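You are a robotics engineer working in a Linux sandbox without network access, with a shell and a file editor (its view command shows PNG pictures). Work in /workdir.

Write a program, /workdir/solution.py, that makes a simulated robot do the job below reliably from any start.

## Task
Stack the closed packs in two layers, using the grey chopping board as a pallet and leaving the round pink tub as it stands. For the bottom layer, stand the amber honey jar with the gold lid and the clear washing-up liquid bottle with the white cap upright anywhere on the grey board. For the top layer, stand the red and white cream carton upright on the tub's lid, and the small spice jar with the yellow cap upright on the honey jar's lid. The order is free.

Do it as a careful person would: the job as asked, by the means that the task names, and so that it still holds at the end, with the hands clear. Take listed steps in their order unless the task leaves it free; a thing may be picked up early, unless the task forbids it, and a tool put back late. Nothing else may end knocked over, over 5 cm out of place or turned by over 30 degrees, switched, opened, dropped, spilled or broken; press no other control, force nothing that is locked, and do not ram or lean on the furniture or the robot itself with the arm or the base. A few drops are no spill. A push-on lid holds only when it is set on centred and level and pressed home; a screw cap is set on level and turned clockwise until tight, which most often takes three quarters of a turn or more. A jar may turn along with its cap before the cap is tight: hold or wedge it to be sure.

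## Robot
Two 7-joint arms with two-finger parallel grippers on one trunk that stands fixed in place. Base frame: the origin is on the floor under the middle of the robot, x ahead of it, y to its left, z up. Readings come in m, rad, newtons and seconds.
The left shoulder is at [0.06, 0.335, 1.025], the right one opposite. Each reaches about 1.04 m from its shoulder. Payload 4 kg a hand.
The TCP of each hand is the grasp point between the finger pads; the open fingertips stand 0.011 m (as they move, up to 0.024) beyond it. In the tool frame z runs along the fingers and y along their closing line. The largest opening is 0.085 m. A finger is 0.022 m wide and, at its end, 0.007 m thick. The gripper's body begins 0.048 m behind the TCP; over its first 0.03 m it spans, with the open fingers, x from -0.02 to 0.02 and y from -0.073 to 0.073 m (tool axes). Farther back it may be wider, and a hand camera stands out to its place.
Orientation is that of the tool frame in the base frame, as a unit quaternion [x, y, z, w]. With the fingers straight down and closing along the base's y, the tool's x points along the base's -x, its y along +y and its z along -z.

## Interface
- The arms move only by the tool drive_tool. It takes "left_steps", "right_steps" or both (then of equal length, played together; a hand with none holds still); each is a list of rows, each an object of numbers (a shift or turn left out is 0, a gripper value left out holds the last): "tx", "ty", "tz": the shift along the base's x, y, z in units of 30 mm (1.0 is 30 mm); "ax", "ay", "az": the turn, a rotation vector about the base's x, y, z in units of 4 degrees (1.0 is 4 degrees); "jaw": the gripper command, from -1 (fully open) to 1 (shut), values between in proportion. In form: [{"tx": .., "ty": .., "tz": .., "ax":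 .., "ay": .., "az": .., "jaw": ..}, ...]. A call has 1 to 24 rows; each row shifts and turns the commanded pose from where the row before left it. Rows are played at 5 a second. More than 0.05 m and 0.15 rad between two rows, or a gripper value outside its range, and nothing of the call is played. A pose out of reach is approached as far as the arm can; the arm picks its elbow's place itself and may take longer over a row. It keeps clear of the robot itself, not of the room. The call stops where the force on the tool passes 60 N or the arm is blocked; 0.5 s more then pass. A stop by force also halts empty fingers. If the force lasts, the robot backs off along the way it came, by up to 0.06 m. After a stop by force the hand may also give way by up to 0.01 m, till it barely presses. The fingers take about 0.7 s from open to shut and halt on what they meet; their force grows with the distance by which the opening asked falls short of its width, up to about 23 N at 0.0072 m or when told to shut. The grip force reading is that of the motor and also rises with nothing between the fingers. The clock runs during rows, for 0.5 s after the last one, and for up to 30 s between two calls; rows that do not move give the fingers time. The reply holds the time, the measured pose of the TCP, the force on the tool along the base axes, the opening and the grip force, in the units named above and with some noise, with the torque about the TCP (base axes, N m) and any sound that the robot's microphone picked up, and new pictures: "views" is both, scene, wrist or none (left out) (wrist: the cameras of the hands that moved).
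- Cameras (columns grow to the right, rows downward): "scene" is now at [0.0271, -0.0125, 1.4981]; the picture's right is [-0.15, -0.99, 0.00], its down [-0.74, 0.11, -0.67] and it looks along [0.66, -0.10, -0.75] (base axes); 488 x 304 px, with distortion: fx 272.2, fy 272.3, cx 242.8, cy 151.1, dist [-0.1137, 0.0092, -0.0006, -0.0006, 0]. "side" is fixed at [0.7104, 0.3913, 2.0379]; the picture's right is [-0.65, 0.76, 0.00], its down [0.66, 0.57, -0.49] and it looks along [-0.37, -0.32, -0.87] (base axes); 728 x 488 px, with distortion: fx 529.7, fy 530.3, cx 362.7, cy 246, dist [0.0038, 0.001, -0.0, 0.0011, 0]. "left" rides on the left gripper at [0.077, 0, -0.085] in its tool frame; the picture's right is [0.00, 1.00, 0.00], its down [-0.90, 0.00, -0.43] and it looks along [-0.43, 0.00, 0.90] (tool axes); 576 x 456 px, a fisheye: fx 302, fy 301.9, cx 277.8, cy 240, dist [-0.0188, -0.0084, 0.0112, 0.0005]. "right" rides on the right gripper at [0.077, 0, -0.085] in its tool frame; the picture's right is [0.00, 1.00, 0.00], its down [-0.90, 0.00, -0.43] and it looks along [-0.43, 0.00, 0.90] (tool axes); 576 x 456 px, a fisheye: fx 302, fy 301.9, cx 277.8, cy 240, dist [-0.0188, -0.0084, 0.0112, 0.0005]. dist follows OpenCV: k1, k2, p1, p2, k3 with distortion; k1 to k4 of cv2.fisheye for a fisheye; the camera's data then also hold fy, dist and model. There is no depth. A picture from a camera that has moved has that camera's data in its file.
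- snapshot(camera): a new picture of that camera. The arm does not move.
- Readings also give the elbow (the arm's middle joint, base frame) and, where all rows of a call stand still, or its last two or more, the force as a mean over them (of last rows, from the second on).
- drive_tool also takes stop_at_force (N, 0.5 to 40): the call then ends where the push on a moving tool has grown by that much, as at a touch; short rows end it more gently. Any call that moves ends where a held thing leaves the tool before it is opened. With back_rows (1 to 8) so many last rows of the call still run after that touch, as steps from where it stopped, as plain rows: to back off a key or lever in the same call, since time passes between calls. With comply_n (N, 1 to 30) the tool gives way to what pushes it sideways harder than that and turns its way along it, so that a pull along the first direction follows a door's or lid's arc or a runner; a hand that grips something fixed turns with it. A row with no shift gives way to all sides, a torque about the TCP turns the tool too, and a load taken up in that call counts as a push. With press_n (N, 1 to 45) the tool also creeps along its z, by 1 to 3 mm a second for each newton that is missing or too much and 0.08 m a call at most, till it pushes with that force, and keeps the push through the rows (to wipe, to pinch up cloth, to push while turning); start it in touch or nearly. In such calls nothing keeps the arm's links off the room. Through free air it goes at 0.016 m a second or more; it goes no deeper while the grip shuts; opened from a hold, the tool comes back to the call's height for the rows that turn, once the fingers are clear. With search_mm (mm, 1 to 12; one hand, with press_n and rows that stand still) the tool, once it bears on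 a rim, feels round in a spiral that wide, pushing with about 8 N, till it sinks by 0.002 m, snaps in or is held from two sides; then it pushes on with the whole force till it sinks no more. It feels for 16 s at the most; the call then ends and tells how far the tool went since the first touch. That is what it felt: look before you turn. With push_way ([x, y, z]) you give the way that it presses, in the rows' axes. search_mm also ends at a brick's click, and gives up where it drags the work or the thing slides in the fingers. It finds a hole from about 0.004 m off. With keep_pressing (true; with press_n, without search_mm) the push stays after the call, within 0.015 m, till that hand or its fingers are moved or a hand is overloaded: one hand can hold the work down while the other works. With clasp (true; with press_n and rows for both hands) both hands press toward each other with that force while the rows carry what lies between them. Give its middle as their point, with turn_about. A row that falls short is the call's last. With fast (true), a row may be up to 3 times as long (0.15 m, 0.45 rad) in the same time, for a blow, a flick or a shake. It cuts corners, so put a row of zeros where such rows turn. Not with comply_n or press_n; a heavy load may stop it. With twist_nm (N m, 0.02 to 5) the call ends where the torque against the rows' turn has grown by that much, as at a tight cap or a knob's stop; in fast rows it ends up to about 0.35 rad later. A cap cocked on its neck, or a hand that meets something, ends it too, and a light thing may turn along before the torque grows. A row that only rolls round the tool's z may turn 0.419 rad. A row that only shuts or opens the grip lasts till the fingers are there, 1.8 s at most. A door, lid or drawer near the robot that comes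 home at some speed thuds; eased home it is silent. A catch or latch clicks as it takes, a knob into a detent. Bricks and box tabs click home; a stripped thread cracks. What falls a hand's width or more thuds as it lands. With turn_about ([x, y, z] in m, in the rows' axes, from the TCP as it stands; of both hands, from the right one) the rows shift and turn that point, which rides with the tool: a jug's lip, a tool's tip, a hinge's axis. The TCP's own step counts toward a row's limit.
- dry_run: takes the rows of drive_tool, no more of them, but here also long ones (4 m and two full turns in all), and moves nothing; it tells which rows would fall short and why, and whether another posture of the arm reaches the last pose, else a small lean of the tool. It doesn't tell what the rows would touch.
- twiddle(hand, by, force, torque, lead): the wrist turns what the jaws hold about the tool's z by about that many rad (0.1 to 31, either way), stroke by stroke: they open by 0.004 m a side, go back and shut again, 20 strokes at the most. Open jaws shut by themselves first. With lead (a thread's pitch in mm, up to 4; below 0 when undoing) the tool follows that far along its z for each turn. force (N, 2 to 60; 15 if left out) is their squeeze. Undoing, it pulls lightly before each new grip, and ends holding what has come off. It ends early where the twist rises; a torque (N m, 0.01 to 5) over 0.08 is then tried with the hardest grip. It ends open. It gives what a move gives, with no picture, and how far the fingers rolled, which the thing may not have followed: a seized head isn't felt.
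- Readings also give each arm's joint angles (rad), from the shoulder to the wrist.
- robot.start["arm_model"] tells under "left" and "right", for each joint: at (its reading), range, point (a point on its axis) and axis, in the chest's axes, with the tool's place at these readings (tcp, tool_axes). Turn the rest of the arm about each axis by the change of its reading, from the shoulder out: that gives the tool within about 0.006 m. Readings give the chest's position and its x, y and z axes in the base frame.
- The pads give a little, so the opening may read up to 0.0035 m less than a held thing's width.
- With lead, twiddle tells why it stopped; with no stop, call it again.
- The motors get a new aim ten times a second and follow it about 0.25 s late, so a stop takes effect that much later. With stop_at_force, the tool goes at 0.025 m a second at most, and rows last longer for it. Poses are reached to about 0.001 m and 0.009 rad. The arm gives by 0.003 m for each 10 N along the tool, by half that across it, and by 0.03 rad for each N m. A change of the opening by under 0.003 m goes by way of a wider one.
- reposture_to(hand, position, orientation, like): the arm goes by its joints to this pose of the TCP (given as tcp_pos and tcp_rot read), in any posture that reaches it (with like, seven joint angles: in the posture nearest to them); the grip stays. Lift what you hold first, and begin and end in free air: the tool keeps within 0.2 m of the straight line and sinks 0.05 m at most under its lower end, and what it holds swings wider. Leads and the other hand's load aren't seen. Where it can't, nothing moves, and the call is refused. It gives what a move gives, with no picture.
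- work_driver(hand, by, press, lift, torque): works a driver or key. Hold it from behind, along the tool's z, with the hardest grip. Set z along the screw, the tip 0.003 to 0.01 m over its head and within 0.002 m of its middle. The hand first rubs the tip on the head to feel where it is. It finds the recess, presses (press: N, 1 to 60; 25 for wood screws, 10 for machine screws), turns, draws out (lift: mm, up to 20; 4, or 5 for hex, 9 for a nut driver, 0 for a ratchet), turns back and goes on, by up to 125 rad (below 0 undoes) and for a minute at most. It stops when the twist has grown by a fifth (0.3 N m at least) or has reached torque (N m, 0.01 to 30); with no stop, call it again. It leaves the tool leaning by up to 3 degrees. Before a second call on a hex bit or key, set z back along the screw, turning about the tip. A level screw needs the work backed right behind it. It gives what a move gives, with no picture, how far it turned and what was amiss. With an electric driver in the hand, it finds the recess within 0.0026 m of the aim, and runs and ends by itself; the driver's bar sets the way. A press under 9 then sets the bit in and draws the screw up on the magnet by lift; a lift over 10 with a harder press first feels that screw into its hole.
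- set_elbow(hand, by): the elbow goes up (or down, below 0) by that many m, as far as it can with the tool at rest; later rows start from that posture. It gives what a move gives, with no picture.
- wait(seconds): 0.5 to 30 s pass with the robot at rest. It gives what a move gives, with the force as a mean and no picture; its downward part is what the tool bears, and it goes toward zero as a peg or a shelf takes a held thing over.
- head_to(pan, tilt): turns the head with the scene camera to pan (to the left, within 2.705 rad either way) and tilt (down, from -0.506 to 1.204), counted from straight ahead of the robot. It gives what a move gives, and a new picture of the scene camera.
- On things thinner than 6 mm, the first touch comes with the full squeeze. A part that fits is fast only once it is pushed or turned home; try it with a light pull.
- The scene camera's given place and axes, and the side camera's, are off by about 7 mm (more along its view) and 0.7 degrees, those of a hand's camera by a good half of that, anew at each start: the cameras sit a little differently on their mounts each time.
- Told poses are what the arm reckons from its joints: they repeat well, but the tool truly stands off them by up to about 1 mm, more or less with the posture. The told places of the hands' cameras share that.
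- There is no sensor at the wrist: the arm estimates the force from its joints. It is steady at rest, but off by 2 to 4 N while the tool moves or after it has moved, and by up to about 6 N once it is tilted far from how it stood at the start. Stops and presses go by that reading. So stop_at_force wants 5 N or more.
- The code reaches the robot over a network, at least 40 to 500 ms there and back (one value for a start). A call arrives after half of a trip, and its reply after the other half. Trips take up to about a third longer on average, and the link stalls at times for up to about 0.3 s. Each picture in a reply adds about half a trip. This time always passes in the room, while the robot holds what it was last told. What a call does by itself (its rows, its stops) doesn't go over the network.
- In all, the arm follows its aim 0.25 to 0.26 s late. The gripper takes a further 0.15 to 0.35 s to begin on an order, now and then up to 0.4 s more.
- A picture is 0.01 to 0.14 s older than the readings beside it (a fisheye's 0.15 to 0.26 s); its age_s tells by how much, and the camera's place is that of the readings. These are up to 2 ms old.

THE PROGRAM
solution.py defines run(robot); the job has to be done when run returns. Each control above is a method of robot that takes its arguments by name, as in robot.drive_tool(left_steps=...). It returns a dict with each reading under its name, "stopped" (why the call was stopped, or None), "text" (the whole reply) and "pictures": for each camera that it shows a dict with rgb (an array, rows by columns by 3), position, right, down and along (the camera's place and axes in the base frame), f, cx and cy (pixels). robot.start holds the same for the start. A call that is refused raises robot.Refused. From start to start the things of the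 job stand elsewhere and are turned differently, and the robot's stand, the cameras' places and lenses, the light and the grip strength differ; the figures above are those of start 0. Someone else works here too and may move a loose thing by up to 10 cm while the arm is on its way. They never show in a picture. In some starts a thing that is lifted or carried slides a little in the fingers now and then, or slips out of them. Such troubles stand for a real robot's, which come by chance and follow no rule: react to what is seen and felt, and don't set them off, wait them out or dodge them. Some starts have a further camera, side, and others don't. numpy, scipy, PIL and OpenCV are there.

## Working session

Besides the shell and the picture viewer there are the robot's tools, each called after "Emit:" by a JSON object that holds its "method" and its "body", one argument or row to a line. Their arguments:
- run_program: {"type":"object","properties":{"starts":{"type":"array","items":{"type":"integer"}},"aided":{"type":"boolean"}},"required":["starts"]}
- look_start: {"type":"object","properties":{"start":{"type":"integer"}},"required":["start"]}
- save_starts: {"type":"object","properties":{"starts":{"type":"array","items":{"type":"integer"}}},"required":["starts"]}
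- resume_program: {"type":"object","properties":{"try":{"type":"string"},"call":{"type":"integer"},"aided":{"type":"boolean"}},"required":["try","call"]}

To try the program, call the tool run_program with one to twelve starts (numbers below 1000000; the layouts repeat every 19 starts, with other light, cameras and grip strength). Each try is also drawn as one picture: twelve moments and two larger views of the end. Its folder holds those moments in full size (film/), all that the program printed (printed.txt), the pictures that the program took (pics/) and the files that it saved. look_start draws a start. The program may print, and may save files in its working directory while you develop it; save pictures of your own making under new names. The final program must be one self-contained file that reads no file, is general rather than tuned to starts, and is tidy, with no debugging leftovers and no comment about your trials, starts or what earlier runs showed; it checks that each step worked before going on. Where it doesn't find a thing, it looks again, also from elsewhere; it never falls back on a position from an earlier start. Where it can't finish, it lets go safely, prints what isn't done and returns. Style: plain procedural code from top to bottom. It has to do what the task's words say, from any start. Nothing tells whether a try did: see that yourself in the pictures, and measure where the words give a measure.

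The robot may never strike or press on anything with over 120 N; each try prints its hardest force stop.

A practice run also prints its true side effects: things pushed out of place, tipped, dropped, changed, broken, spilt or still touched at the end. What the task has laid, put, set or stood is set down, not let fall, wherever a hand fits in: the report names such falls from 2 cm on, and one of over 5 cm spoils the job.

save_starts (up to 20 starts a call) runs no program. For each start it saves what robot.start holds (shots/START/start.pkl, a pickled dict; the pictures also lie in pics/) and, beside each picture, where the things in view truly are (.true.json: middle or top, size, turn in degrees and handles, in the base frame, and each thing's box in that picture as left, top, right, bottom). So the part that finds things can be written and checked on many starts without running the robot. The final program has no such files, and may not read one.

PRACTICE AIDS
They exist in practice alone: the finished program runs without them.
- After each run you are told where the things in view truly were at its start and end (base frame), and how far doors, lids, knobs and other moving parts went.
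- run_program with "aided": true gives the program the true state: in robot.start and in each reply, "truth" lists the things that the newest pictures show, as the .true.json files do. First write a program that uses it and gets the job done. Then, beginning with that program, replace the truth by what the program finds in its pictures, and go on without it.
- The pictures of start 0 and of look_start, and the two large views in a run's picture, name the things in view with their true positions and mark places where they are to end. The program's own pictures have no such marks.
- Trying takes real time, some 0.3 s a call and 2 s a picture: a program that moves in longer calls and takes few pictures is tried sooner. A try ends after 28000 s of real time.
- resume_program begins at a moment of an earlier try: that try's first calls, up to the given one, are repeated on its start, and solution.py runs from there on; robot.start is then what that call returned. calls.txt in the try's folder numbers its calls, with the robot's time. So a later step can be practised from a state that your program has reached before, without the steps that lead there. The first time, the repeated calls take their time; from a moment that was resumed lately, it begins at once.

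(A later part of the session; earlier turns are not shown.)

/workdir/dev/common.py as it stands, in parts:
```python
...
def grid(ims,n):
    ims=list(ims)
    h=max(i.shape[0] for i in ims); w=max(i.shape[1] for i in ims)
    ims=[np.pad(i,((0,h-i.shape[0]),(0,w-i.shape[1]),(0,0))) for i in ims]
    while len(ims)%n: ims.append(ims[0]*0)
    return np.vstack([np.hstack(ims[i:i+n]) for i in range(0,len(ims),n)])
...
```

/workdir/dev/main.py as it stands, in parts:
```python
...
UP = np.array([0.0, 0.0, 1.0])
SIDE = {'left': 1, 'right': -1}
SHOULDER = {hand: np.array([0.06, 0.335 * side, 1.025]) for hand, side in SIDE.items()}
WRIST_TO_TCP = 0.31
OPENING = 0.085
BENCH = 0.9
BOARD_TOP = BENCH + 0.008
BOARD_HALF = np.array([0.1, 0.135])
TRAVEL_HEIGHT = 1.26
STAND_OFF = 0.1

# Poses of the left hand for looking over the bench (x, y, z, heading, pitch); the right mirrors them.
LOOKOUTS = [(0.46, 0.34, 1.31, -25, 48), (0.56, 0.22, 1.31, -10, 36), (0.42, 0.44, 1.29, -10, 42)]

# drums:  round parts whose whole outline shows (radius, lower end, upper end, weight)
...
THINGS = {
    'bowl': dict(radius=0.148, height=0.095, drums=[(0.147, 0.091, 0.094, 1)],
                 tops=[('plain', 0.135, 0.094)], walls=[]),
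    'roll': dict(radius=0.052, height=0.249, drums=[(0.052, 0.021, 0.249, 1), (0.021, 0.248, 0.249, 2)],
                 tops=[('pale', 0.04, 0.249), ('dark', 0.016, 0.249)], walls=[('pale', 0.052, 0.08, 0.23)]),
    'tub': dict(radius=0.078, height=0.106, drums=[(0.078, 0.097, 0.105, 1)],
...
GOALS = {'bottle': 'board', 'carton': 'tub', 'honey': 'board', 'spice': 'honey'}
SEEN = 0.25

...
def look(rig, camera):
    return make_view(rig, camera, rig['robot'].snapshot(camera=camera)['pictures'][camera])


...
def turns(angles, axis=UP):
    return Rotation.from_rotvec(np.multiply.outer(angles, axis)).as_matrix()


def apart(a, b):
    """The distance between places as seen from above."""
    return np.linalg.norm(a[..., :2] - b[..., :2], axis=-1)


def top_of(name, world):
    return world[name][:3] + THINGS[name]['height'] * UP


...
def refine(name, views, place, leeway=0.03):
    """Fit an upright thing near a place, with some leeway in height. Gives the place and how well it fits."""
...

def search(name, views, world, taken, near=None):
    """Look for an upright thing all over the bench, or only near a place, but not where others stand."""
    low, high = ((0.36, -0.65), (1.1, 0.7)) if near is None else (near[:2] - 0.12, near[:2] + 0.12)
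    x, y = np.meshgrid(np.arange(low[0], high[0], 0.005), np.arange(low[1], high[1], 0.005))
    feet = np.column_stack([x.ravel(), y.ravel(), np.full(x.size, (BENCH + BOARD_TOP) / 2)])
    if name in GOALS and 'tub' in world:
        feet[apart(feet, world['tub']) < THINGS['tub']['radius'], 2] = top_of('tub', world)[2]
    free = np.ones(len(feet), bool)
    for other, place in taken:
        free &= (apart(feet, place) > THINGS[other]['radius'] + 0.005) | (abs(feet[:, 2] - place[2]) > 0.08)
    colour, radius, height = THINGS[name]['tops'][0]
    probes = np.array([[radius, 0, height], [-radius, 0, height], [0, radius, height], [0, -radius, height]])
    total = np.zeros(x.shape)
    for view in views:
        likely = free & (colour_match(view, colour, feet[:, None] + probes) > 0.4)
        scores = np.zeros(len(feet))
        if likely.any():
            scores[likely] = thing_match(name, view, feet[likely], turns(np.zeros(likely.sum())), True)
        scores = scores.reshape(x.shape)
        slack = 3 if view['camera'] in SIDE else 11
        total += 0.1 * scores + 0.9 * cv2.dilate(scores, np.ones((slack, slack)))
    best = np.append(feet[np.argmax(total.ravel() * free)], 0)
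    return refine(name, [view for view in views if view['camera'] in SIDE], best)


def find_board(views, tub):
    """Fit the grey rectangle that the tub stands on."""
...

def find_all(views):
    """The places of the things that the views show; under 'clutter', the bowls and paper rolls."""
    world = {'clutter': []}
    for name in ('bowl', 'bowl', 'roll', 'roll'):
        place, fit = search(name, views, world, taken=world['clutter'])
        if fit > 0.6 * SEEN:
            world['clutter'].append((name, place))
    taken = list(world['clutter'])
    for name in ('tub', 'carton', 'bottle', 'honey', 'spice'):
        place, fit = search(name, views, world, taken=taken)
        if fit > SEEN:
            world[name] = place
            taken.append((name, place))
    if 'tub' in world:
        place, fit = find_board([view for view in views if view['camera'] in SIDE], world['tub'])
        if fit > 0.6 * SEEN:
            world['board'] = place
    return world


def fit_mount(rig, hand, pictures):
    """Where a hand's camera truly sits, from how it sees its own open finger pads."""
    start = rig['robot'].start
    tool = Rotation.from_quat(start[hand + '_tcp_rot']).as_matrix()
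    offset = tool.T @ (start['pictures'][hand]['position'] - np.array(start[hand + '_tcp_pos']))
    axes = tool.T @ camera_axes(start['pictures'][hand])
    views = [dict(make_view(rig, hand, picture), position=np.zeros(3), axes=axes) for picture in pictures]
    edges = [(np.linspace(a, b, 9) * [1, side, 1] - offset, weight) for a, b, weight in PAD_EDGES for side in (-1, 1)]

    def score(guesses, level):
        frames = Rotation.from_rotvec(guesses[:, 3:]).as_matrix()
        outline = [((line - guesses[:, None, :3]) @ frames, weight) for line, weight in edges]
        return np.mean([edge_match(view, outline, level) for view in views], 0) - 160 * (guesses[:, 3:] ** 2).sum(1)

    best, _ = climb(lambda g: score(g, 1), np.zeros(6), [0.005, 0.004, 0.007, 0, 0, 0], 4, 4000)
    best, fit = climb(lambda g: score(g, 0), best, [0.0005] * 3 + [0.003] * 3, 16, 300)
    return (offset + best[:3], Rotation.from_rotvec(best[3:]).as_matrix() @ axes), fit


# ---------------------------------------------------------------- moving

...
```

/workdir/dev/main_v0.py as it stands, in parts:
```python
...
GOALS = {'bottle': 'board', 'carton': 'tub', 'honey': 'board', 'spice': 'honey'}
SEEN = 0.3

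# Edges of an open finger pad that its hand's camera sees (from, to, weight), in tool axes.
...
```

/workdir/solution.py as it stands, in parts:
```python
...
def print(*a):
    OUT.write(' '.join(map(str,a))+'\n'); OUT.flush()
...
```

```bash
cd /workdir/dev && export OMP_NUM_THREADS=1 OPENBLAS_NUM_THREADS=1 && python - <<'E'
s=open('main.py').read()
s=s.replace("SEEN = 0.25","SEEN = 0.3\nSEEN_CLEARLY = 0.45")
s=s.replace("""# Poses of the left hand for looking over the bench (x, y, z, heading, pitch); the right mirrors them.
LOOKOUTS = [(0.46, 0.34, 1.31, -25, 48), (0.56, 0.22, 1.31, -10, 36), (0.42, 0.44, 1.29, -10, 42)]
""","""# Poses of the left hand for looking over the bench (x, y, z, heading, pitch); the right mirrors them.
LOOKOUTS = [(0.42, 0.34, 1.31, -25, 50), (0.54, 0.24, 1.31, -15, 40), (0.44, 0.48, 1.29, -20, 52)]
""")
s=s.replace("STAND_OFF = 0.1\n","STAND_OFF = 0.1\nLEG = 0.05\n")
a=s.index('def search('); b=s.index("    colour, radius, height = THINGS[name]['tops'][0]")
s=s[:a]+'''def others(name, world):
    """The name and place of every other thing that stands on the bench."""
    return world['clutter'] + [(other, world[other]) for other in THINGS if other in world and other != name]


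def has_room(name, feet, world):
    room = np.ones(feet.shape[:-1], bool)
    for other, place in others(name, world):
        beside = apart(feet, place) > 0.75 * (THINGS[name]['radius'] + THINGS[other]['radius'])
        room &= beside | (abs(feet[..., 2] - place[2]) > 0.08)
    return room


def search(name, views, world, near=None):
    """Look for an upright thing all over the bench, or only near a place, but not where others stand."""
    low, high = ((0.36, -0.65), (1.1, 0.7)) if near is None else (near[:2] - 0.12, near[:2] + 0.12)
    x, y = np.meshgrid(np.arange(low[0], high[0], 0.005), np.arange(low[1], high[1], 0.005))
    feet = np.column_stack([x.ravel(), y.ravel(), np.full(x.size, (BENCH + BOARD_TOP) / 2)])
    if name in GOALS and 'tub' in world:
        feet[apart(feet, world['tub']) < THINGS['tub']['radius'], 2] = top_of('tub', world)[2]
    free = has_room(name, feet, world)
'''+s[b:]
s=s.replace("""    return refine(name, [view for view in views if view['camera'] in SIDE], best)
""","""    place, fit = refine(name, [view for view in views if view['camera'] in SIDE], best)
    return place, fit * has_room(name, place, world)
""")
a=s.index('def find_all('); b=s.index('def fit_mount(')
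s=s[:a]+'''def find_all(views, world, earlier):
    """Add to the world what the views show. Each thing is sought first where it was earlier."""
    hand_views = [view for view in views if view['camera'] in SIDE]
    for name in ('bowl', 'bowl', 'roll', 'roll'):
        place, fit = search(name, views, world)
        if fit > 0.7 * SEEN:
            world['clutter'].append((name, place))
    names = ('tub', 'carton', 'bottle', 'honey', 'spice')
    for name in names:
        if name in earlier and name not in world:
            place, fit = refine(name, hand_views, earlier[name], leeway=0.001)
            if fit > SEEN:
                world[name] = place
    if 'honey' in earlier and 'honey' not in world and in_place('spice', dict(world, honey=earlier['honey'])):
        world['honey'] = earlier['honey']
    for name in names:
        if name not in world:
            place, fit = search(name, views, world)
            if fit > SEEN:
                world[name] = place
    if 'tub' in world and 'board' not in world:
        place, fit = find_board(hand_views, world['tub'])
        if fit > 0.7 * SEEN:
            world['board'] = place
            world['tub'][2] = BOARD_TOP


def keep_track(view, world, name):
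    """Update the things round a pack where one view shows them clearly. True if any has been moved."""
    moved = False
    for other, known in others(name, dict(world, clutter=[])):
        if apart(known, world[name]) < 0.3:
            place, fit = refine(other, [view], known, leeway=0.001)
            if fit < SEEN:
                place, fit = search(other, [view], world, near=known)
            if fit > SEEN_CLEARLY:
                moved |= apart(place, known) > 0.015
                world[other] = place
    return moved


'''+s[b:]
a=s.index('# ---------------------------------------------------------------- moving')
s=s[:a]+'''# ---------------------------------------------------------------- planning

def aim(heading, pitch):
    """Tool axes with the fingers along a heading, dipped by a pitch, and the camera on top."""
    return Rotation.from_euler('ZYZ', [heading, 90 + pitch, 180], degrees=True).as_matrix()


def hand_balls(opening):
    """The hand, its camera and its wrist as balls (x, y, z, radius) in tool axes."""
    balls = [(0, 0, -0.085, 0.04), (0, 0, -0.13, 0.045), (0, 0, -0.18, 0.048), (0, 0, -0.23, 0.05),
             (0, 0, -0.3, 0.06), (0.077, 0, -0.1, 0.028)]
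    half = np.array([(0, opening / 2 + 0.004, 0.006, 0.012), (0, opening / 2 + 0.008, -0.014, 0.014),
                     (0, opening / 2 + 0.012, -0.035, 0.018), (0, 0.052, -0.064, 0.026), (0.06, 0.028, -0.165, 0.028)])
    return np.vstack([balls, half, half * [1, -1, 1, 1]])


def obstacles(name, world):
    """Upright cylinders (x, y, radius, top) for the bench and all that stands on it besides a pack."""
    cylinders = [(0.7, 0, 2, BOARD_TOP)]
    for other, (x, y, z, _) in others(name, world):
        cylinders.append((x, y, THINGS[other]['radius'], z + THINGS[other]['height']))
        if other == 'roll':
            cylinders.append((x, y, 0.068, z + 0.022))
    return np.array(cylinders)


def board_margin(name, feet, world):
    """How far a pack on these spots stands inside the edge of the board."""
    local = (feet[..., :3] - world['board'][:3]) @ turns(world['board'][3])
    return (BOARD_HALF - abs(local[..., :2])).min(-1) - THINGS[name]['radius']


def in_place(name, world):
    support = GOALS[name]
    if name not in world or support not in world:
        return False
    if support == 'board':
        return abs(world[name][2] - BOARD_TOP) < 0.02 and board_margin(name, world[name], world) > 0.003
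    near_middle = apart(world[name], world[support]) < 0.4 * THINGS[support]['radius']
    return near_middle and abs(world[name][2] - top_of(support, world)[2]) < 0.02


def goal_of(name, world):
    """Where a pack's foot is to go. On the board that is a roomy spot: the tall bottle behind, the jar in front."""
    if GOALS[name] != 'board':
        return top_of(GOALS[name], world)
    shifts = np.arange(-0.13, 0.13, 0.002)
    spots = world['board'][:3] + np.stack(np.meshgrid(shifts, shifts, 0), -1).reshape(-1, 3)
    spots = spots[board_margin(name, spots, world) > 0.018]
    cylinders = obstacles(name, world)[1:]
    room = (apart(spots[:, None], cylinders) - cylinders[:, 2]).min(1) - THINGS[name]['radius']
    behind = 1 if name == 'bottle' else -1
    return spots[np.argmax(10 * np.minimum(room, 0.018) + room + 0.5 * behind * spots[:, 0])]


def best_heading(hand, tcp, pitch, cylinders, face=None):
    """The cost and heading of the best way to a grip: clear of other things and within easy reach."""
    natural = np.degrees(np.arctan2(*(tcp - SHOULDER[hand])[1::-1]))
    swerves = np.arange(-70, 71, 5) if face is None else (face - natural + 45) % 90 + np.array([-135, -45, 45])
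    balls = hand_balls(OPENING)
    way_in = balls[:, :3] - np.linspace(0, STAND_OFF, 6)[:, None, None] * UP
    options = []
    for swerve in swerves:
        tool = aim(natural + swerve, pitch)
        centres = (tcp + way_in @ tool.T)[..., None, :]
        beside, above = apart(centres, cylinders) - cylinders[:, 2], centres[..., 2] - cylinders[:, 3]
        gap = (np.hypot(np.maximum(beside, 0), np.maximum(above, 0)) - balls[:, 3:]).min()
        reach = [np.linalg.norm(tcp - (WRIST_TO_TCP + back) * tool[:, 2] - SHOULDER[hand]) for back in (0, STAND_OFF)]
        strains = [abs(swerve) / 40, (0.025 - gap) / 0.008, (max(reach) - 0.68) / 0.015, (0.31 - min(reach)) / 0.02]
        possible = gap > 0.002 and max(reach) < 0.725
        options.append(((np.maximum(strains, 0) ** 2).sum() if possible else np.inf, natural + swerve))
    return min(options)


def plans_for(name, world):
    """Ways to move a pack to its goal: the hand, its pitch and its heading at either end, each with a cost."""
    pack, cylinders = THINGS[name], obstacles(name, world)
    start, end = world[name][:3] + pack['grip'] * UP, goal_of(name, world) + pack['grip'] * UP
    face = np.degrees(world[name][3]) if 'square' in pack else None
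    plans = []
    for hand in SIDE:
        for rank, pitch in enumerate(pack['pitches']):
            start_cost, first = best_heading(hand, start, pitch, cylinders, face)
            end_cost, last = best_heading(hand, end, pitch, cylinders)
            plans.append(dict(name=name, hand=hand, pitch=pitch, first=first, last=last,
                              cost=start_cost + end_cost + 0.4 * rank))
    return plans


def next_plan(world, tries):
    """The best plan for a pack that is not in place yet, by and large in the order of GOALS."""
    best, lowest = None, np.inf
    for rank, (name, support) in enumerate(GOALS.items()):
        ready = name in world and support in world and (support not in GOALS or in_place(support, world))
        if ready and not in_place(name, world) and sum(tried[0] == name for tried in tries) < 6:
            for plan in plans_for(name, world):
                cost = plan['cost'] + 8 * rank + 0.3 * tries.count((name, plan['hand'], plan['pitch'])) ** 2
                if cost < lowest:
                    best, lowest = plan, cost
    return best


def route(hold, world, goal, heading):
    """A low way for a held pack to just above a goal, round or over what stands between: (foot, heading) pairs."""
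    name, pack = hold['name'], THINGS[hold['name']]
    start, cylinders, balls = world[name], obstacles(name, world), hand_balls(pack['width'])
    shares = np.linspace(0, 1, 30)
    headings = hold['heading'] + shares * (heading - hold['heading'])
    parts = np.array([(balls[:, :3] - hold['foot']) @ aim(h, hold['pitch']).T for h in headings])
    line = goal[:2] - start[:2]
    across = np.array([-line[1], line[0]]) / (np.linalg.norm(line) + 1e-9)
    front = world['board'][0] - 0.09 if 'board' in world else min(start[0], goal[0])
    options = []
    for share in (0.2, 0.35, 0.5, 0.65, 0.8):
        for detour in np.arange(-0.12, 0.121, 0.01):
            ground = start[:2] + np.outer(shares, line) + np.outer(np.interp(shares, [0, share, 1], [0, detour, 0]), across)
            under_pack = apart(ground[:, None], cylinders) < cylinders[:, 2] + pack['radius'] + 0.014
            under_hand = apart((ground[:, None] + parts[..., :2])[:, :, None], cylinders) < cylinders[:, 2] + balls[:, 3:] + 0.01
            heights = np.maximum((under_pack * cylinders[:, 3]).max(1),
                                 (under_hand * (cylinders[:, 3] + balls[:, 3:] - parts[..., 2:])).max((1, 2))) + CLEARANCE
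            risk = 1 + 20 * (heights - BENCH) + 300 * np.maximum(0, front - ground[:, 0])
            options.append(((apart(ground[1:], ground[:-1]) * risk[1:]).sum() + 2 * heights.max(), ground, heights))
    _, ground, heights = min(options, key=lambda option: option[0])
    heights = np.minimum(np.maximum.accumulate(heights), np.maximum.accumulate(heights[::-1])[::-1])
    way = []
    for i in range(len(ground) - 1):
        level = max(heights[i:i + 2])
        if not way or way[-1][0][2] != level:
            way.append((np.append(ground[i], level), headings[i]))
        way.append((np.append(ground[i + 1], level), headings[i + 1]))
    return way


def postures(rig, hand, tcp, tool):
    """Joint angles that reach a pose far from the joints' limits, with the elbow on either side; the best first."""
    model = rig['robot'].start['arm_model'][hand]
    low, high = (np.array(model['range']) + [0.15, -0.15]).T
    low[1], low[5] = 0.3, 0.1

    def misfit(angles):
        point, axes = np.array(model['tcp']), np.array(model['tool_axes']).T
        joints = Rotation.from_rotvec(np.array(model['axis']) * (angles - model['at'])[:, None]).as_matrix()
        for joint, pivot in zip(joints[::-1], np.array(model['point'])[::-1]):
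            point, axes = pivot + joint @ (point - pivot), joint @ axes
        return np.concatenate([300 * (point + SHOULDER[hand] * UP - tcp), 60 * (axes - tool).ravel(),
                               angles * [1, 2, 1, 0, 1, 0.3, 0.5]])

    fits = [least_squares(misfit, [out, 0.5, out, 1.5, 0, 1, 0], bounds=(low, high)) for out in (-1.5, 1.5)]
    return [fit.x for fit in sorted(fits, key=lambda fit: fit.cost)]


# ---------------------------------------------------------------- moving

def pose_of(rig, hand):
    reading = rig['reading']
    return np.array(reading[hand + '_tcp_pos']), Rotation.from_quat(reading[hand + '_tcp_rot']).as_matrix()


def rows_through(poses, step):
    """Rows that lead straight from pose to pose, each at most a step long."""
    rows = []
    for (tcp, tool), (next_tcp, next_tool) in zip(poses, poses[1:]):
        shift, turn = next_tcp - tcp, Rotation.from_matrix(next_tool @ tool.T).as_rotvec()
        count = int(max(np.linalg.norm(shift), np.linalg.norm(turn) / 4) / step) + 1
        values = np.concatenate([shift / 0.03, np.degrees(turn) / 4]) / count
        rows += [dict(zip(('tx', 'ty', 'tz', 'ax', 'ay', 'az'), values.tolist()))] * count
    return rows


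def move(rig, hand, poses, step=0.03, **options):
    """Go through the poses and come to rest. True if the hand arrived without being stopped."""
    rows = rows_through([pose_of(rig, hand)] + poses, step) + [{}, {}]
    for i in range(0, len(rows), 24):
        rig['reading'] = rig['robot'].drive_tool(**{hand + '_steps': rows[i:i + 24]}, **options)
        if rig['reading']['stopped']:
            return False
    return is_at(rig, hand, *poses[-1])


def is_at(rig, hand, tcp, tool):
    now_tcp, now_tool = pose_of(rig, hand)
    return np.linalg.norm(now_tcp - tcp) < 0.004 and abs(now_tool - tool).max() < 0.04


def swing(rig, hand, tcp, tool, then=()):
    """Cross high above the bench to a pose, if possible in a posture that can go on through further poses."""
    robot = rig['robot']
    here, axes = pose_of(rig, hand)
    if here[2] < TRAVEL_HEIGHT - 0.01:
        move(rig, hand, [(np.append(here[:2], TRAVEL_HEIGHT), axes)])
    for angles in postures(rig, hand, tcp, tool):
        try:
            rig['reading'] = robot.reposture_to(hand=hand, position=tcp.tolist(), like=angles.tolist(),
                                                orientation=Rotation.from_matrix(tool).as_quat().tolist())
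        except robot.Refused:
            continue
        rows = rows_through([pose_of(rig, hand), *then], step=1)
        if not rows or 'fall short' not in robot.dry_run(**{hand + '_steps': rows})['text']:
            break
    return is_at(rig, hand, tcp, tool) or move(rig, hand, [(tcp, tool)])


def set_jaw(rig, hand, jaw):
    """Open (-1) or shut (1) the fingers. Gives the opening."""
    rig['reading'] = rig['robot'].drive_tool(**{hand + '_steps': [{'jaw': jaw}, {}, {}]})
    return rig['reading'][hand + '_gripper_width']


def go_to_lookout(rig, lookout):
    """Bring both hands to a lookout, first the one that is nearer the middle."""
    x, y, z, heading, pitch = lookout
    for hand in sorted(SIDE, key=lambda hand: SIDE[hand] * pose_of(rig, hand)[0][1]):
        pose = np.array([x, SIDE[hand] * y, z]), aim(SIDE[hand] * heading, pitch)
        if not is_at(rig, hand, *pose):
            swing(rig, hand, *pose)


# ---------------------------------------------------------------- the job

def calibrate(rig):
    """Aim the head at the bench and fit the mounts of the hands' cameras, with the pads before two backgrounds."""
    robot = rig['robot']
    rig['reading'] = robot.head_to(pan=0, tilt=0.72)
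    pictures = {hand: [] for hand in SIDE}
    for lookout in LOOKOUTS[1::-1]:
        go_to_lookout(rig, lookout)
        for hand in SIDE:
            pictures[hand].append(robot.snapshot(camera=hand)['pictures'][hand])
    for hand in SIDE:
        mount, fit = fit_mount(rig, hand, pictures[hand])
        if fit > SEEN_CLEARLY:
            rig['mounts'][hand] = mount


def survey(rig, earlier):
    """Find everything with the hands out of the way, from further lookouts while something is missing."""
    world = {'clutter': []}
    for lookout in LOOKOUTS:
        go_to_lookout(rig, lookout)
        find_all([look(rig, camera) for camera in ('scene', 'left', 'right')], world, earlier)
        if all(name in world for pair in GOALS.items() for name in pair):
            break
    go_to_lookout(rig, LOOKOUTS[0])
    return world


def approach(rig, world, plan):
    """Bring the open fingers round a pack, correcting by sight. False, with the hand clear, if things have moved."""
    name, hand = plan['name'], plan['hand']
    planned, lift = world[name], THINGS[name]['grip'] * UP
    tool, last_tool = aim(plan['first'], plan['pitch']), aim(plan['last'], plan['pitch'])
    start, end = planned[:3] + lift, goal_of(name, world) + lift
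    before, after = start - STAND_OFF * tool[:, 2], end - STAND_OFF * last_tool[:, 2]
    sketch = [(before, tool), (start, tool), (end + 0.03 * UP, last_tool), (end, last_tool), (after, last_tool),
              (np.append(after[:2], TRAVEL_HEIGHT), last_tool)]
    if not swing(rig, hand, np.append(before[:2], TRAVEL_HEIGHT), tool, then=sketch):
        return False
    for back, rise in ((STAND_OFF, 0.11), (STAND_OFF, 0), (0.045, 0), (0, 0)):
        pose = world[name][:3] + lift - back * tool[:, 2] + rise * UP, tool
        arrived = move(rig, hand, [pose]) if back == STAND_OFF else move(rig, hand, [pose], 0.015, stop_at_force=10)
        view = look(rig, hand)
        place, fit = refine(name, [view], world[name], leeway=0.005 if rise else 0.03)
        if not arrived or fit < SEEN or apart(place, planned) > 0.015 or keep_track(view, world, name):
            if back < STAND_OFF:
                move(rig, hand, [(before, tool)], 0.015)
            return False
        world[name] = place
    return True


def grasp(rig, world, plan):
    """Shut the fingers on a pack. Gives how it sits in the hand, or None if the width or the picture is wrong."""
    name, hand, pack = plan['name'], plan['hand'], THINGS[plan['name']]
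    width = set_jaw(rig, hand, 1)
    place, fit = refine(name, [look(rig, hand)], world[name])
    if abs(width - pack['width']) > 0.006 or fit < SEEN:
        return None
    world[name] = place
    tcp, tool = pose_of(rig, hand)
    return dict(name=name, hand=hand, heading=plan['first'], pitch=plan['pitch'], first_pitch=plan['pitch'],
                foot=(place[:3] - tcp) @ tool, first_top=(top_of(name, world) - tcp) @ tool, firm=True)


def is_holding(rig, hold):
    return rig['reading'][hold['hand'] + '_gripper_width'] > 0.015


def check_hold(rig, world, hold, view):
    """Measure how far a held pack has slid down and tipped between the pads, and allow for both from now on."""
    name, pack = hold['name'], THINGS[hold['name']]
    tcp, tool = pose_of(rig, hold['hand'])
    turn = np.arctan2(tool[1, 2], tool[0, 2])
    fits = [refine(name, [view], np.append(tcp - grip * UP, turn)) for grip in np.arange(pack['grip'], pack['height'], 0.008)]
    place, fit = max(fits, key=lambda found: found[1])
    hold.update(heading=np.degrees(turn), firm=False)
    if fit > SEEN:
        top = (place[:3] + pack['height'] * UP - tcp) @ tool
        ahead, _, up = aim(0, hold['first_pitch']) @ (top - hold['first_top'])
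        tip = np.clip(np.degrees(ahead / (pack['height'] - pack['grip'])), -10, 10)
        hold.update(pitch=hold['first_pitch'] - tip, firm=up > -0.011 and abs(tip) < 8)
        hold['foot'] = top - pack['height'] * UP @ aim(0, hold['pitch'])
    world[name] = np.append(tcp + tool @ hold['foot'], turn)


def held_pose(hold, foot, heading):
    """The pose of the hand that has a held pack upright on a spot."""
    tool = aim(heading, hold['pitch'])
    return foot - tool @ hold['foot'], tool


def carry(rig, world, hold, heading, spot=None):
    """Carry a held pack to just above a spot, or else its goal, with a look at it and round it after each leg.

    Gives the spot, or None if the pack is lost, blocked, or too loose in the hand to be raised toward its goal.
    """
    name, hand = hold['name'], hold['hand']
    way, stops = None, 0
    for _ in range(40):
        goal = goal_of(name, world) if spot is None else spot
        if way is None:
            way = route(hold, world, goal, heading)
        if not way:
            return goal if apart(goal, world[name]) < 0.02 else np.append(world[name][:2], goal[2])
        feet = np.array([world[name][:3]] + [foot for foot, _ in way])
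        if spot is None and not hold['firm'] and feet[:, 2].max() > feet[0, 2] + 0.05:
            return None
        count = max(1, np.searchsorted(np.cumsum(np.linalg.norm(np.diff(feet, axis=0), axis=1)), LEG))
        if feet[1, 2] > feet[0, 2] + 0.008:
            count = 1
        arrived = move(rig, hand, [held_pose(hold, *point) for point in way[:count]], 0.01, stop_at_force=10)
        if not is_holding(rig, hold):
            return None
        view = look(rig, hand)
        check_hold(rig, world, hold, view)
        stops += not arrived
        if stops > 3:
            return None
        way = None if keep_track(view, world, name) or not arrived else way[count:]
    return None


def set_down(rig, world, hold, spot, depth=0.008):
    """Lower a held pack onto a spot, and up to a depth below it, until it touches. True if it stands at that height."""
    hand = hold['hand']
    move(rig, hand, [held_pose(hold, spot + 0.008 * UP, hold['heading'])], 0.005, stop_at_force=8)
    move(rig, hand, [held_pose(hold, spot - depth * UP, hold['heading'])], 0.0012, stop_at_force=6)
    touched = bool(rig['reading']['stopped'])
    check_hold(rig, world, hold, look(rig, hand))
    if not touched or abs(world[hold['name']][2] - spot[2]) > 0.006:
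        return False
    world[hold['name']][2] = spot[2]
    return True


def transfer(rig, world, plan):
    """Take a pack to its goal. Failing that, stand it where it came from, or else where it is. Ends with the hand clear."""
    hand = plan['hand']
    if not approach(rig, world, plan):
        return
    hold = grasp(rig, world, plan)
    if hold:
        for heading, spot in ((plan['last'], None), (plan['first'], world[plan['name']][:3])):
            spot = carry(rig, world, hold, heading, spot)
            if not is_holding(rig, hold) or spot is not None and any(set_down(rig, world, hold, spot) for _ in range(2)):
                break
        else:
            foot = world[plan['name']][:3]
            set_down(rig, world, hold, foot, depth=foot[2] - BENCH + 0.008)
    set_jaw(rig, hand, -1)
    tcp, tool = pose_of(rig, hand)
    move(rig, hand, [(tcp - STAND_OFF * tool[:, 2], tool)], 0.015)


def run(robot):
    rig = dict(robot=robot, reading=robot.start, mounts={})
    calibrate(rig)
    world, tries = survey(rig, {}), []
    while plan := next_plan(world, tries):
        tries.append((plan['name'], plan['hand'], plan['pitch']))
        transfer(rig, world, plan)
        world = survey(rig, world)
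    undone = [f'the {name} on the {support}' for name, support in GOALS.items() if not in_place(name, world)]
    print('Not done: ' + ', '.join(undone) + '.' if undone else 'All four packs stand in place.')
'''
s=s.replace("LEG = 0.05\n","LEG = 0.05\nCLEARANCE = 0.016\n")
open('main.py','w').write(s)
E
cat > wrap.py <<'E'


# ================= development wrapper =================
import pickle as _pk, time as _tm, traceback as _tb
_LOG, _OUT, _S = [], open('out.txt', 'w'), dict(t=0, n=0, tag='')
def _p(*a):
    _OUT.write('%3d %6.1f ' % (_S['n'], _S['t']) + ' '.join(map(str, a)) + '\n'); _OUT.flush()
def _f(v):
    if isinstance(v, np.ndarray): return '[' + ' '.join('%.0f' % x for x in v.ravel() * 1000) + ']'
    if isinstance(v, dict): return '{' + ' '.join(f'{k}={_f(x)}' for k, x in v.items()) + '}'
    if isinstance(v, (list, tuple)): return '(' + ' '.join(map(_f, v)) + ')'
    if isinstance(v, (float, np.floating)): return '%.2f' % v
    return str(v)
class _Proxy:
    def __init__(s, r): s.r, s.start, s.Refused = r, r.start, r.Refused
    def __getattr__(s, k):
        def call(**kw):
            try: r = getattr(s.r, k)(**kw)
            except s.Refused as e:
                _p('!REFUSED', k, e); raise
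            _S['n'] += 1; _S['t'] = r.get('time_s', _S['t'])
            q = dict(r, pictures={c: dict(p, rgb=None) for c, p in r['pictures'].items()})
            _LOG.append((_S['n'], _S['tag'], k, q))
            if r['stopped']: _p('   stop' if _S['tag'] == 'set_down' else '!STOP', _S['tag'], r['stopped'][:100])
            for l in r['text'].split('\n'):
                if 'heard' in l or 'out of reach' in l or 'fall short' in l: _p('!TEXT', k, _S['tag'], l[:160])
            return r
        return call
def _wrap(name, show):
    f = globals()[name]
    def g(*a, **k):
        old = _S['tag']
        if name not in ('move', 'refine', 'search'): _S['tag'] = name
        r = f(*a, **k); _S['tag'] = old
        t = show(r, *a, **k)
        if t: _p(name, t)
        return r
    globals()[name] = g
_wrap('fit_mount', lambda r, *a: _f(r[0][0]) + _f(r[1]))
_wrap('refine', lambda r, n, *a, **k: _S['tag'] in ('approach', 'grasp', 'find_all') and f"  {_S['tag']} {n} {_f(r)}")
_wrap('find_board', lambda r, *a: _f(r))
_wrap('find_all', lambda r, v, w, e: '!MISSING ' + str([n for n in ('board', 'tub', *GOALS) if n not in w]) if len(w) < 7 else '')
_wrap('survey', lambda r, *a: _f(r))
_wrap('next_plan', lambda r, *a: _f(r))
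_wrap('keep_track', lambda r, v, w, n: r and '!MOVED ' + _f(w))
_wrap('approach', lambda r, *a: str(r) if r else '!FAIL')
_wrap('grasp', lambda r, rig, w, p: (_f(r) if r else '!FAIL') + str(rig['reading'][p['hand'] + '_gripper_width']))
_wrap('check_hold', lambda r, rig, w, h, v: f"{h['name']} {_f(w[h['name']])} rel {_f(aim(0, h['pitch']) @ h['foot'])} pitch {h['pitch']:.1f} {'' if h['firm'] else '!LOOSE'} w {rig['reading'][h['hand'] + '_gripper_width']} F {rig['reading'][h['hand'] + '_ft_force']}")
_wrap('carry', lambda r, *a: _f(r) if r is not None else '!FAIL')
_wrap('set_down', lambda r, *a, **k: str(r) if r else '!FAIL')
_wrap('move', lambda r, rig, h, poses, *a, **k: not r and not rig['reading']['stopped'] and '!SHORT ' + _f(pose_of(rig, h)[0] - poses[-1][0]) + str(rig['reading'][h + '_joint angles']))
_run = run
def run(robot):
    try:
        _main(_Proxy(robot))
    except Exception:
        _p('!CRASH', _tb.format_exc()); raise
    finally:
        _pk.dump((robot.start, _LOG), open('log.pkl', 'wb'))
_main = _run
E
cat > build.sh <<'E'
#!/bin/sh
cd /workdir/dev && cat main.py wrap.py "$@" > ../solution.py && python -m py_compile ../solution.py
E
chmod +x build.sh && ./build.sh && python --version
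```

```text
Python 3.13.15
```

Emit:
{"method": "run_program", "body": {
  "starts": [20,21]
}}

```text
start 20: the program ran to its end; ended at 350 s after 200 calls; force stops 0; side effects: none; picture: runs/005_start20/film.png
truly, at the start (base frame, m): bottle of washing-up liquid middle [0.904, 0.075, 1.006], turned 73.0 degrees; grey chopping board top [0.67, 0.115, 0.908], turned -90.0 degrees; jar of honey middle [0.665, -0.32, 0.964], turned 4.0 degrees; single cream carton middle [0.59, -0.128, 0.974], turned 102.0 degrees; lid middle [0.67, 0.17, 1.009], turned -90.0 degrees; spice jar middle [0.565, 0.301, 0.95], turned 39.0 degrees; lid middle [0.59, -0.128, 1.039], turned 102.0 degrees; lid middle [0.565, 0.301, 0.994], turned 39.0 degrees; lid middle [0.665, -0.32, 1.017], turned 4.0 degrees; tub of beetroot dip middle [0.67, 0.17, 0.959], turned -90.0 degrees; second board on the long bench middle [0.637, -0.2, 0.904], turned -90.0 degrees
truly, at the end (base frame, m): bottle of washing-up liquid middle [0.724, 0.049, 1.014], turned 67.0 degrees; grey chopping board top [0.67, 0.115, 0.908], turned -90.0 degrees; jar of honey middle [0.665, -0.32, 0.964], turned 4.0 degrees; single cream carton middle [0.672, 0.172, 1.08], turned 129.0 degrees; lid middle [0.67, 0.17, 1.009], turned -90.0 degrees; spice jar middle [0.565, 0.301, 0.95], turned 39.0 degrees; lid middle [0.672, 0.172, 1.145], turned 129.0 degrees; lid middle [0.565, 0.301, 0.994], turned 39.0 degrees; lid middle [0.665, -0.32, 1.017], turned 4.0 degrees
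Not done: the honey on the board, the spice on the honey.

start 21: the program ran to its end; ended at 303 s after 162 calls; force stops 0; side effects: none; picture: runs/005_start21/film.png
truly, at the start (base frame, m): bottle of washing-up liquid middle [0.847, 0.029, 1.006], turned -22.0 degrees; grey chopping board top [0.67, 0.065, 0.908], turned -90.0 degrees; jar of honey middle [0.568, -0.308, 0.964], turned -97.0 degrees; single cream carton middle [0.604, -0.191, 0.974], turned -68.0 degrees; lid middle [0.67, 0.12, 1.009], turned -90.0 degrees; spice jar middle [0.574, 0.238, 0.95], turned -99.0 degrees; lid middle [0.604, -0.191, 1.039], turned -68.0 degrees; lid middle [0.574, 0.238, 0.994], turned -99.0 degrees; lid middle [0.568, -0.308, 1.017], turned -97.0 degrees; tub of beetroot dip middle [0.67, 0.12, 0.959], turned -90.0 degrees; grey chopping board middle [0.67, 0.065, 0.904], turned -90.0 degrees; second board on the long bench middle [0.637, -0.25, 0.904], turned -90.0 degrees
truly, at the end (base frame, m): bottle of washing-up liquid middle [0.718, -0.005, 1.014], turned -28.0 degrees; grey chopping board top [0.67, 0.065, 0.908], turned -90.0 degrees; jar of honey middle [0.619, -0.022, 0.964], turned -71.0 degrees; single cream carton middle [0.67, 0.121, 1.08], turned -53.0 degrees; lid middle [0.67, 0.12, 1.009], turned -90.0 degrees; spice jar middle [0.621, -0.021, 1.074], turned -120.0 degrees; lid middle [0.67, 0.121, 1.145], turned -53.0 degrees; lid middle [0.621, -0.021, 1.119], turned -120.0 degrees
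All four packs stand in place.
```

```bash
cd /workdir/runs && grep -v "find_all \(bowl\|roll\)" 005_start20/out.txt | cut -c1-210 | head -130 | tail -125 | grep -v "refine   find_all" ; grep '!' 005_start21/out.txt | cut -c1-200
```

```text
 14   27.1 find_board ([672 115 908 2] 0.63)
 14   27.1 find_all !MISSING ['bottle']
 21   44.5 survey {clutter=((bowl [814 -130 904 0]) (bowl [1034 -356 899 0]) (roll [803 325 900 0]) (roll [878 641 900 0]) (bowl [1095 327 907 0])) tub=[673 169 908 0] carton=[593 -127 909 194] honey=[673 -334 
 21   44.5 next_plan {name=bottle hand=left pitch=22 first=-17.07 last=-23.39 cost=0.11}
 25   53.1 refine   approach bottle ([904 75 902 0] 0.69)
 27   55.3 refine   approach bottle ([902 75 901 0] 0.49)
 29   58.9 refine   approach bottle ([903 75 901 0] 0.49)
 31   62.2 refine   approach bottle ([903 75 900 0] 0.55)
 31   62.2 approach True
 33   64.8 refine   grasp bottle ([903 75 900 0] 0.53)
 33   64.8 grasp {name=bottle hand=left heading=-17.07 pitch=22 first_pitch=22 foot=[-126 -0 52] first_top=[75 1 -29] firm=True}0.0616
 35   67.1 check_hold bottle [904 73 924 -300] rel [1 -1 -136] pitch 22.2  w 0.0616 F [0.4, 1.5, -4.5]
 37   71.0 check_hold bottle [860 73 924 -324] rel [1 -0 -136] pitch 22.1  w 0.0616 F [0.2, 1.6, -3.6]
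 39   74.8 check_hold bottle [814 73 924 -348] rel [1 -0 -136] pitch 22.1  w 0.0616 F [2.3, 2.1, -5.5]
 41   78.7 check_hold bottle [772 61 924 -377] rel [1 -1 -136] pitch 22.1  w 0.0616 F [1.9, 4.4, -7.1]
 43   82.6 check_hold bottle [725 52 924 -403] rel [1 0 -136] pitch 20.3  w 0.0616 F [0.5, 1.6, -5.7]
 45   85.1 check_hold bottle [726 47 924 -407] rel [1 -0 -136] pitch 22.0  w 0.0616 F [0.5, 2.8, -4.6]
 45   85.1 carry [722 49 908]
 47   91.0    stop set_down stopped in row 13 (left hand): the force on the tool changed by as much as was asked; the commanded 
 48   91.0 check_hold bottle [723 48 908 -408] rel [1 -0 -136] pitch 22.0  w 0.0616 F [1.4, 3.3, -3.0]
 48   91.0 set_down True
 55  104.8 find_board ([672 115 908 -0] 0.55)
 55  104.8 survey {clutter=((bowl [813 -130 904 0]) (bowl [1033 -355 898 0]) (roll [803 325 900 0]) (roll [878 641 900 0])) tub=[673 169 908 0] carton=[592 -127 909 210] bottle=[726 50 908 -408] honey=[674 -335
 55  104.8 next_plan {name=carton hand=right pitch=50 first=12.02 last=39.46 cost=0.05}
 59  113.9 refine   approach carton ([591 -128 909 220] 0.80)
 61  116.3 refine   approach carton ([590 -128 910 181] 0.73)
 63  120.0 refine   approach carton ([590 -128 910 172] 0.71)
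 65  123.4 refine   approach carton ([590 -128 909 263] 0.71)
 65  123.4 approach True
 67  125.8 refine   grasp carton ([590 -128 909 182] 0.62)
 67  125.8 grasp {name=carton hand=right heading=12.02 pitch=50 first_pitch=50 foot=[-65 -0 78] first_top=[23 0 -26] firm=True}0.0551
 69  127.8 check_hold carton [591 -128 922 205] rel [1 -0 -104] pitch 50.6  w 0.0551 F [0.7, 0.4, -4.4]
 71  131.4 check_hold carton [598 -85 921 271] rel [1 1 -106] pitch 50.9  w 0.0551 F [0.5, -0.3, -3.4]
 73  135.1 check_hold carton [606 -44 924 344] rel [1 1 -107] pitch 51.3  w 0.0551 F [0.4, 1.3, -4.2]
 75  138.7 check_hold carton [617 -3 919 407] rel [1 0 -112] pitch 51.8  w 0.0551 F [-0.3, -2.1, -3.7]
 77  142.4 check_hold carton [630 39 920 475] rel [0 0 -116] pitch 53.0 !LOOSE w 0.0547 F [1.5, -2.3, -3.0]
 77  142.4 carry !FAIL
 79  146.1 check_hold carton [622 -1 923 414] rel [-0 1 -117] pitch 53.6 !LOOSE w 0.0547 F [1.9, 0.9, -5.3]
 81  149.9 check_hold carton [611 -47 916 346] rel [-1 0 -125] pitch 54.9 !LOOSE w 0.0547 F [0.8, 0.0, -5.7]
 83  152.1 check_hold carton [609 -52 924 324] rel [-2 0 -125] pitch 55.5 !LOOSE w 0.0547 F [0.8, 0.8, -4.7]
 85  155.8 check_hold carton [597 -99 925 264] rel [-2 0 -124] pitch 56.0 !LOOSE w 0.0547 F [0.9, -0.7, -4.7]
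 87  158.9 check_hold carton [591 -129 923 201] rel [-2 -0 -125] pitch 55.9 !LOOSE w 0.0547 F [0.1, 1.6, -6.2]
 87  158.9 carry [590 -128 909]
 89  164.1    stop set_down stopped in row 12 (right hand): the force on the tool changed by as much as was asked; the commanded
 90  164.1 check_hold carton [589 -127 909 206] rel [-2 0 -124] pitch 56.1 !LOOSE w 0.0547 F [0.4, -1.1, -2.4]
 90  164.1 set_down True
 97  175.1 find_board ([672 114 908 3] 0.55)
 97  175.1 survey {clutter=((bowl [813 -130 905 0]) (bowl [1033 -354 899 0]) (roll [803 325 900 0]) (roll [878 641 899 0])) tub=[673 169 908 0] carton=[585 -126 909 206] bottle=[727 52 908 -408] honey=[674 -335
 97  175.1 next_plan {name=carton hand=right pitch=50 first=11.81 last=39.45 cost=0.06}
101  184.6 refine   approach carton ([583 -128 909 213] 0.81)
103  186.8 refine   approach carton ([582 -128 910 238] 0.75)
105  190.6 refine   approach carton ([583 -128 909 154] 0.73)
107  193.9 refine   approach carton ([583 -128 909 246] 0.69)
107  193.9 approach True
109  196.9 refine   grasp carton ([583 -128 909 240] 0.63)
109  196.9 grasp {name=carton hand=right heading=11.81 pitch=50 first_pitch=50 foot=[-64 -0 77] first_top=[23 0 -27] firm=True}0.0551
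111  198.9 check_hold carton [582 -129 925 204] rel [-0 -0 -100] pitch 49.9  w 0.0551 F [2.9, -1.6, -7.2]
113  202.6 check_hold carton [584 -86 922 268] rel [0 -1 -102] pitch 49.6  w 0.0551 F [0.1, -2.4, -5.7]
115  206.4 check_hold carton [586 -40 926 337] rel [-0 -0 -100] pitch 49.7  w 0.0551 F [0.3, -1.9, -5.0]
117  209.9 check_hold carton [588 4 922 408] rel [0 -1 -102] pitch 49.2  w 0.0551 F [0.0, -0.8, -4.5]
119  213.8 check_hold carton [599 46 923 473] rel [0 -1 -102] pitch 49.0  w 0.0551 F [0.1, 0.6, -3.4]
121  216.3 check_hold carton [604 56 924 490] rel [0 -1 -102] pitch 49.4  w 0.0551 F [0.6, 0.5, -4.3]
123  222.5 check_hold carton [603 56 1032 490] rel [-0 0 -100] pitch 49.3  w 0.0551 F [0.6, -0.2, -5.5]
125  226.2 check_hold carton [627 94 1030 560] rel [-0 -0 -100] pitch 49.6  w 0.0551 F [0.9, -1.0, -3.8]
127  229.9 check_hold carton [650 130 1028 618] rel [0 -0 -101] pitch 49.3  w 0.0551 F [0.5, -0.4, -5.9]
129  233.5 check_hold carton [673 169 1031 689] rel [-0 -0 -100] pitch 49.4  w 0.0551 F [1.3, -0.8, -4.1]
129  233.5 carry [671 171 1014]
131  238.7    stop set_down stopped in row 11 (right hand): the force on the tool changed by as much as was asked; the commanded
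132  238.7 check_hold carton [671 169 1014 687] rel [0 -0 -101] pitch 49.3  w 0.0551 F [-0.5, 0.4, -0.4]
132  238.7 set_down True
139  251.8 find_board ([672 114 908 -2] 0.53)
139  251.8 survey {clutter=((bowl [814 -130 904 0]) (bowl [1035 -356 898 0]) (roll [803 325 900 0]) (roll [878 641 900 0])) tub=[674 169 908 0] carton=[675 170 1014 708] bottle=[729 51 908 -408] honey=[674 -335
139  251.8 next_plan {name=honey hand=right pitch=50 first=0.03 last=32.89 cost=0.00}
143  261.3 refine   approach honey ([668 -320 900 0] 0.66)
143  261.3 approach !FAIL
148  267.0 find_board ([671 114 908 0] 0.54)
148  267.0 survey {clutter=((bowl [812 -130 904 0]) (bowl [1032 -354 898 0]) (roll [803 325 900 0]) (roll [878 641 899 0])) tub=[673 169 908 0] carton=[675 170 1014 697] bottle=[725 50 908 -408] honey=[674 -335
148  267.0 next_plan {name=honey hand=right pitch=50 first=0.00 last=32.83 cost=0.00}
152  276.9 refine   approach honey ([669 -320 900 0] 0.64)
152  276.9 approach !FAIL
157  282.6 find_board ([672 114 908 -2] 0.53)
157  282.6 survey {clutter=((bowl [813 -131 904 0]) (bowl [1033 -356 898 0]) (roll [803 325 900 0]) (roll [878 641 900 0])) tub=[673 169 908 0] carton=[675 170 1014 708] bottle=[726 49 908 -408] honey=[674 -335
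157  282.6 next_plan {name=honey hand=right pitch=42 first=-0.00 last=32.88 cost=0.40}
161  291.1 refine   approach honey ([670 -320 900 0] 0.33)
161  291.1 approach !FAIL
166  295.9 find_board ([672 114 908 4] 0.52)
166  295.9 survey {clutter=((bowl [814 -131 904 0]) (bowl [1035 -356 898 0]) (roll [803 325 900 0]) (roll [878 641 900 0])) tub=[674 168 908 0] carton=[675 170 1014 707] bottle=[728 51 908 -408] honey=[674 -335
166  295.9 next_plan {name=honey hand=right pitch=42 first=-0.02 last=32.79 cost=0.40}
170  304.8 refine   approach honey ([670 -320 900 0] 0.34)
170  304.8 approach !FAIL
```

```bash
cd /workdir/runs && grep -h "fit_mount" 005_start2*/out.txt; grep "find_all \(honey\|bottle\)" 005_start20/out.txt | head -8; ls 005_start20/pics | grep png | head -20 | tr '\n' ' '; cat > ../dev/show.py <<'E'
import sys,cv2,glob
from common import grid
d=sys.argv[1]; ims=[]
sc=float(sys.argv[2]); n=int(sys.argv[3])
for k in sys.argv[4:]:
    for f in sorted(glob.glob(f'/workdir/runs/{d}/pics/{k}*.png')):
        im=cv2.resize(cv2.imread(f),None,fx=sc,fy=sc,interpolation=cv2.INTER_AREA); cv2.putText(im,f.split('/')[-1],(5,15),0,.5,(0,0,255),1); ims.append(im)
cv2.imwrite('/tmp/a.png',grid(ims,n))
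E
```

```text
 11   27.1 fit_mount [74 1 -86]0.64
 11   27.1 fit_mount [74 -4 -88]0.66
 11   27.3 fit_mount [76 -1 -88]0.67
 11   27.3 fit_mount [70 0 -80]0.58
 14   27.1 refine   find_all bottle ([900 77 896 0] 0.21)
 14   27.1 refine   find_all honey ([673 -334 900 0] 0.30)
 19   37.3 refine   find_all bottle ([907 75 902 0] 0.59)
 55  104.8 refine   find_all bottle ([726 50 908 -408] 0.54)
 55  104.8 refine   find_all honey ([674 -335 900 0] 0.32)
 97  175.1 refine   find_all bottle ([727 52 908 -408] 0.53)
 97  175.1 refine   find_all honey ([674 -335 900 0] 0.34)
139  251.8 refine   find_all bottle ([729 51 908 -408] 0.53)
000_left.png 000_right.png 000_scene.png 000_side.png 001_scene.png 008_left.png 009_right.png 012_left.png 013_right.png 014_scene.png 015_left.png 016_right.png 020_scene.png 021_left.png 022_right.png 030_left.png 032_left.png 035_left.png 037_left.png 040_left.png 
```

```bash
cd /workdir/dev && python show.py 005_start20 1 3 014 015 016 020 021 022
```

```text
(no output)
```

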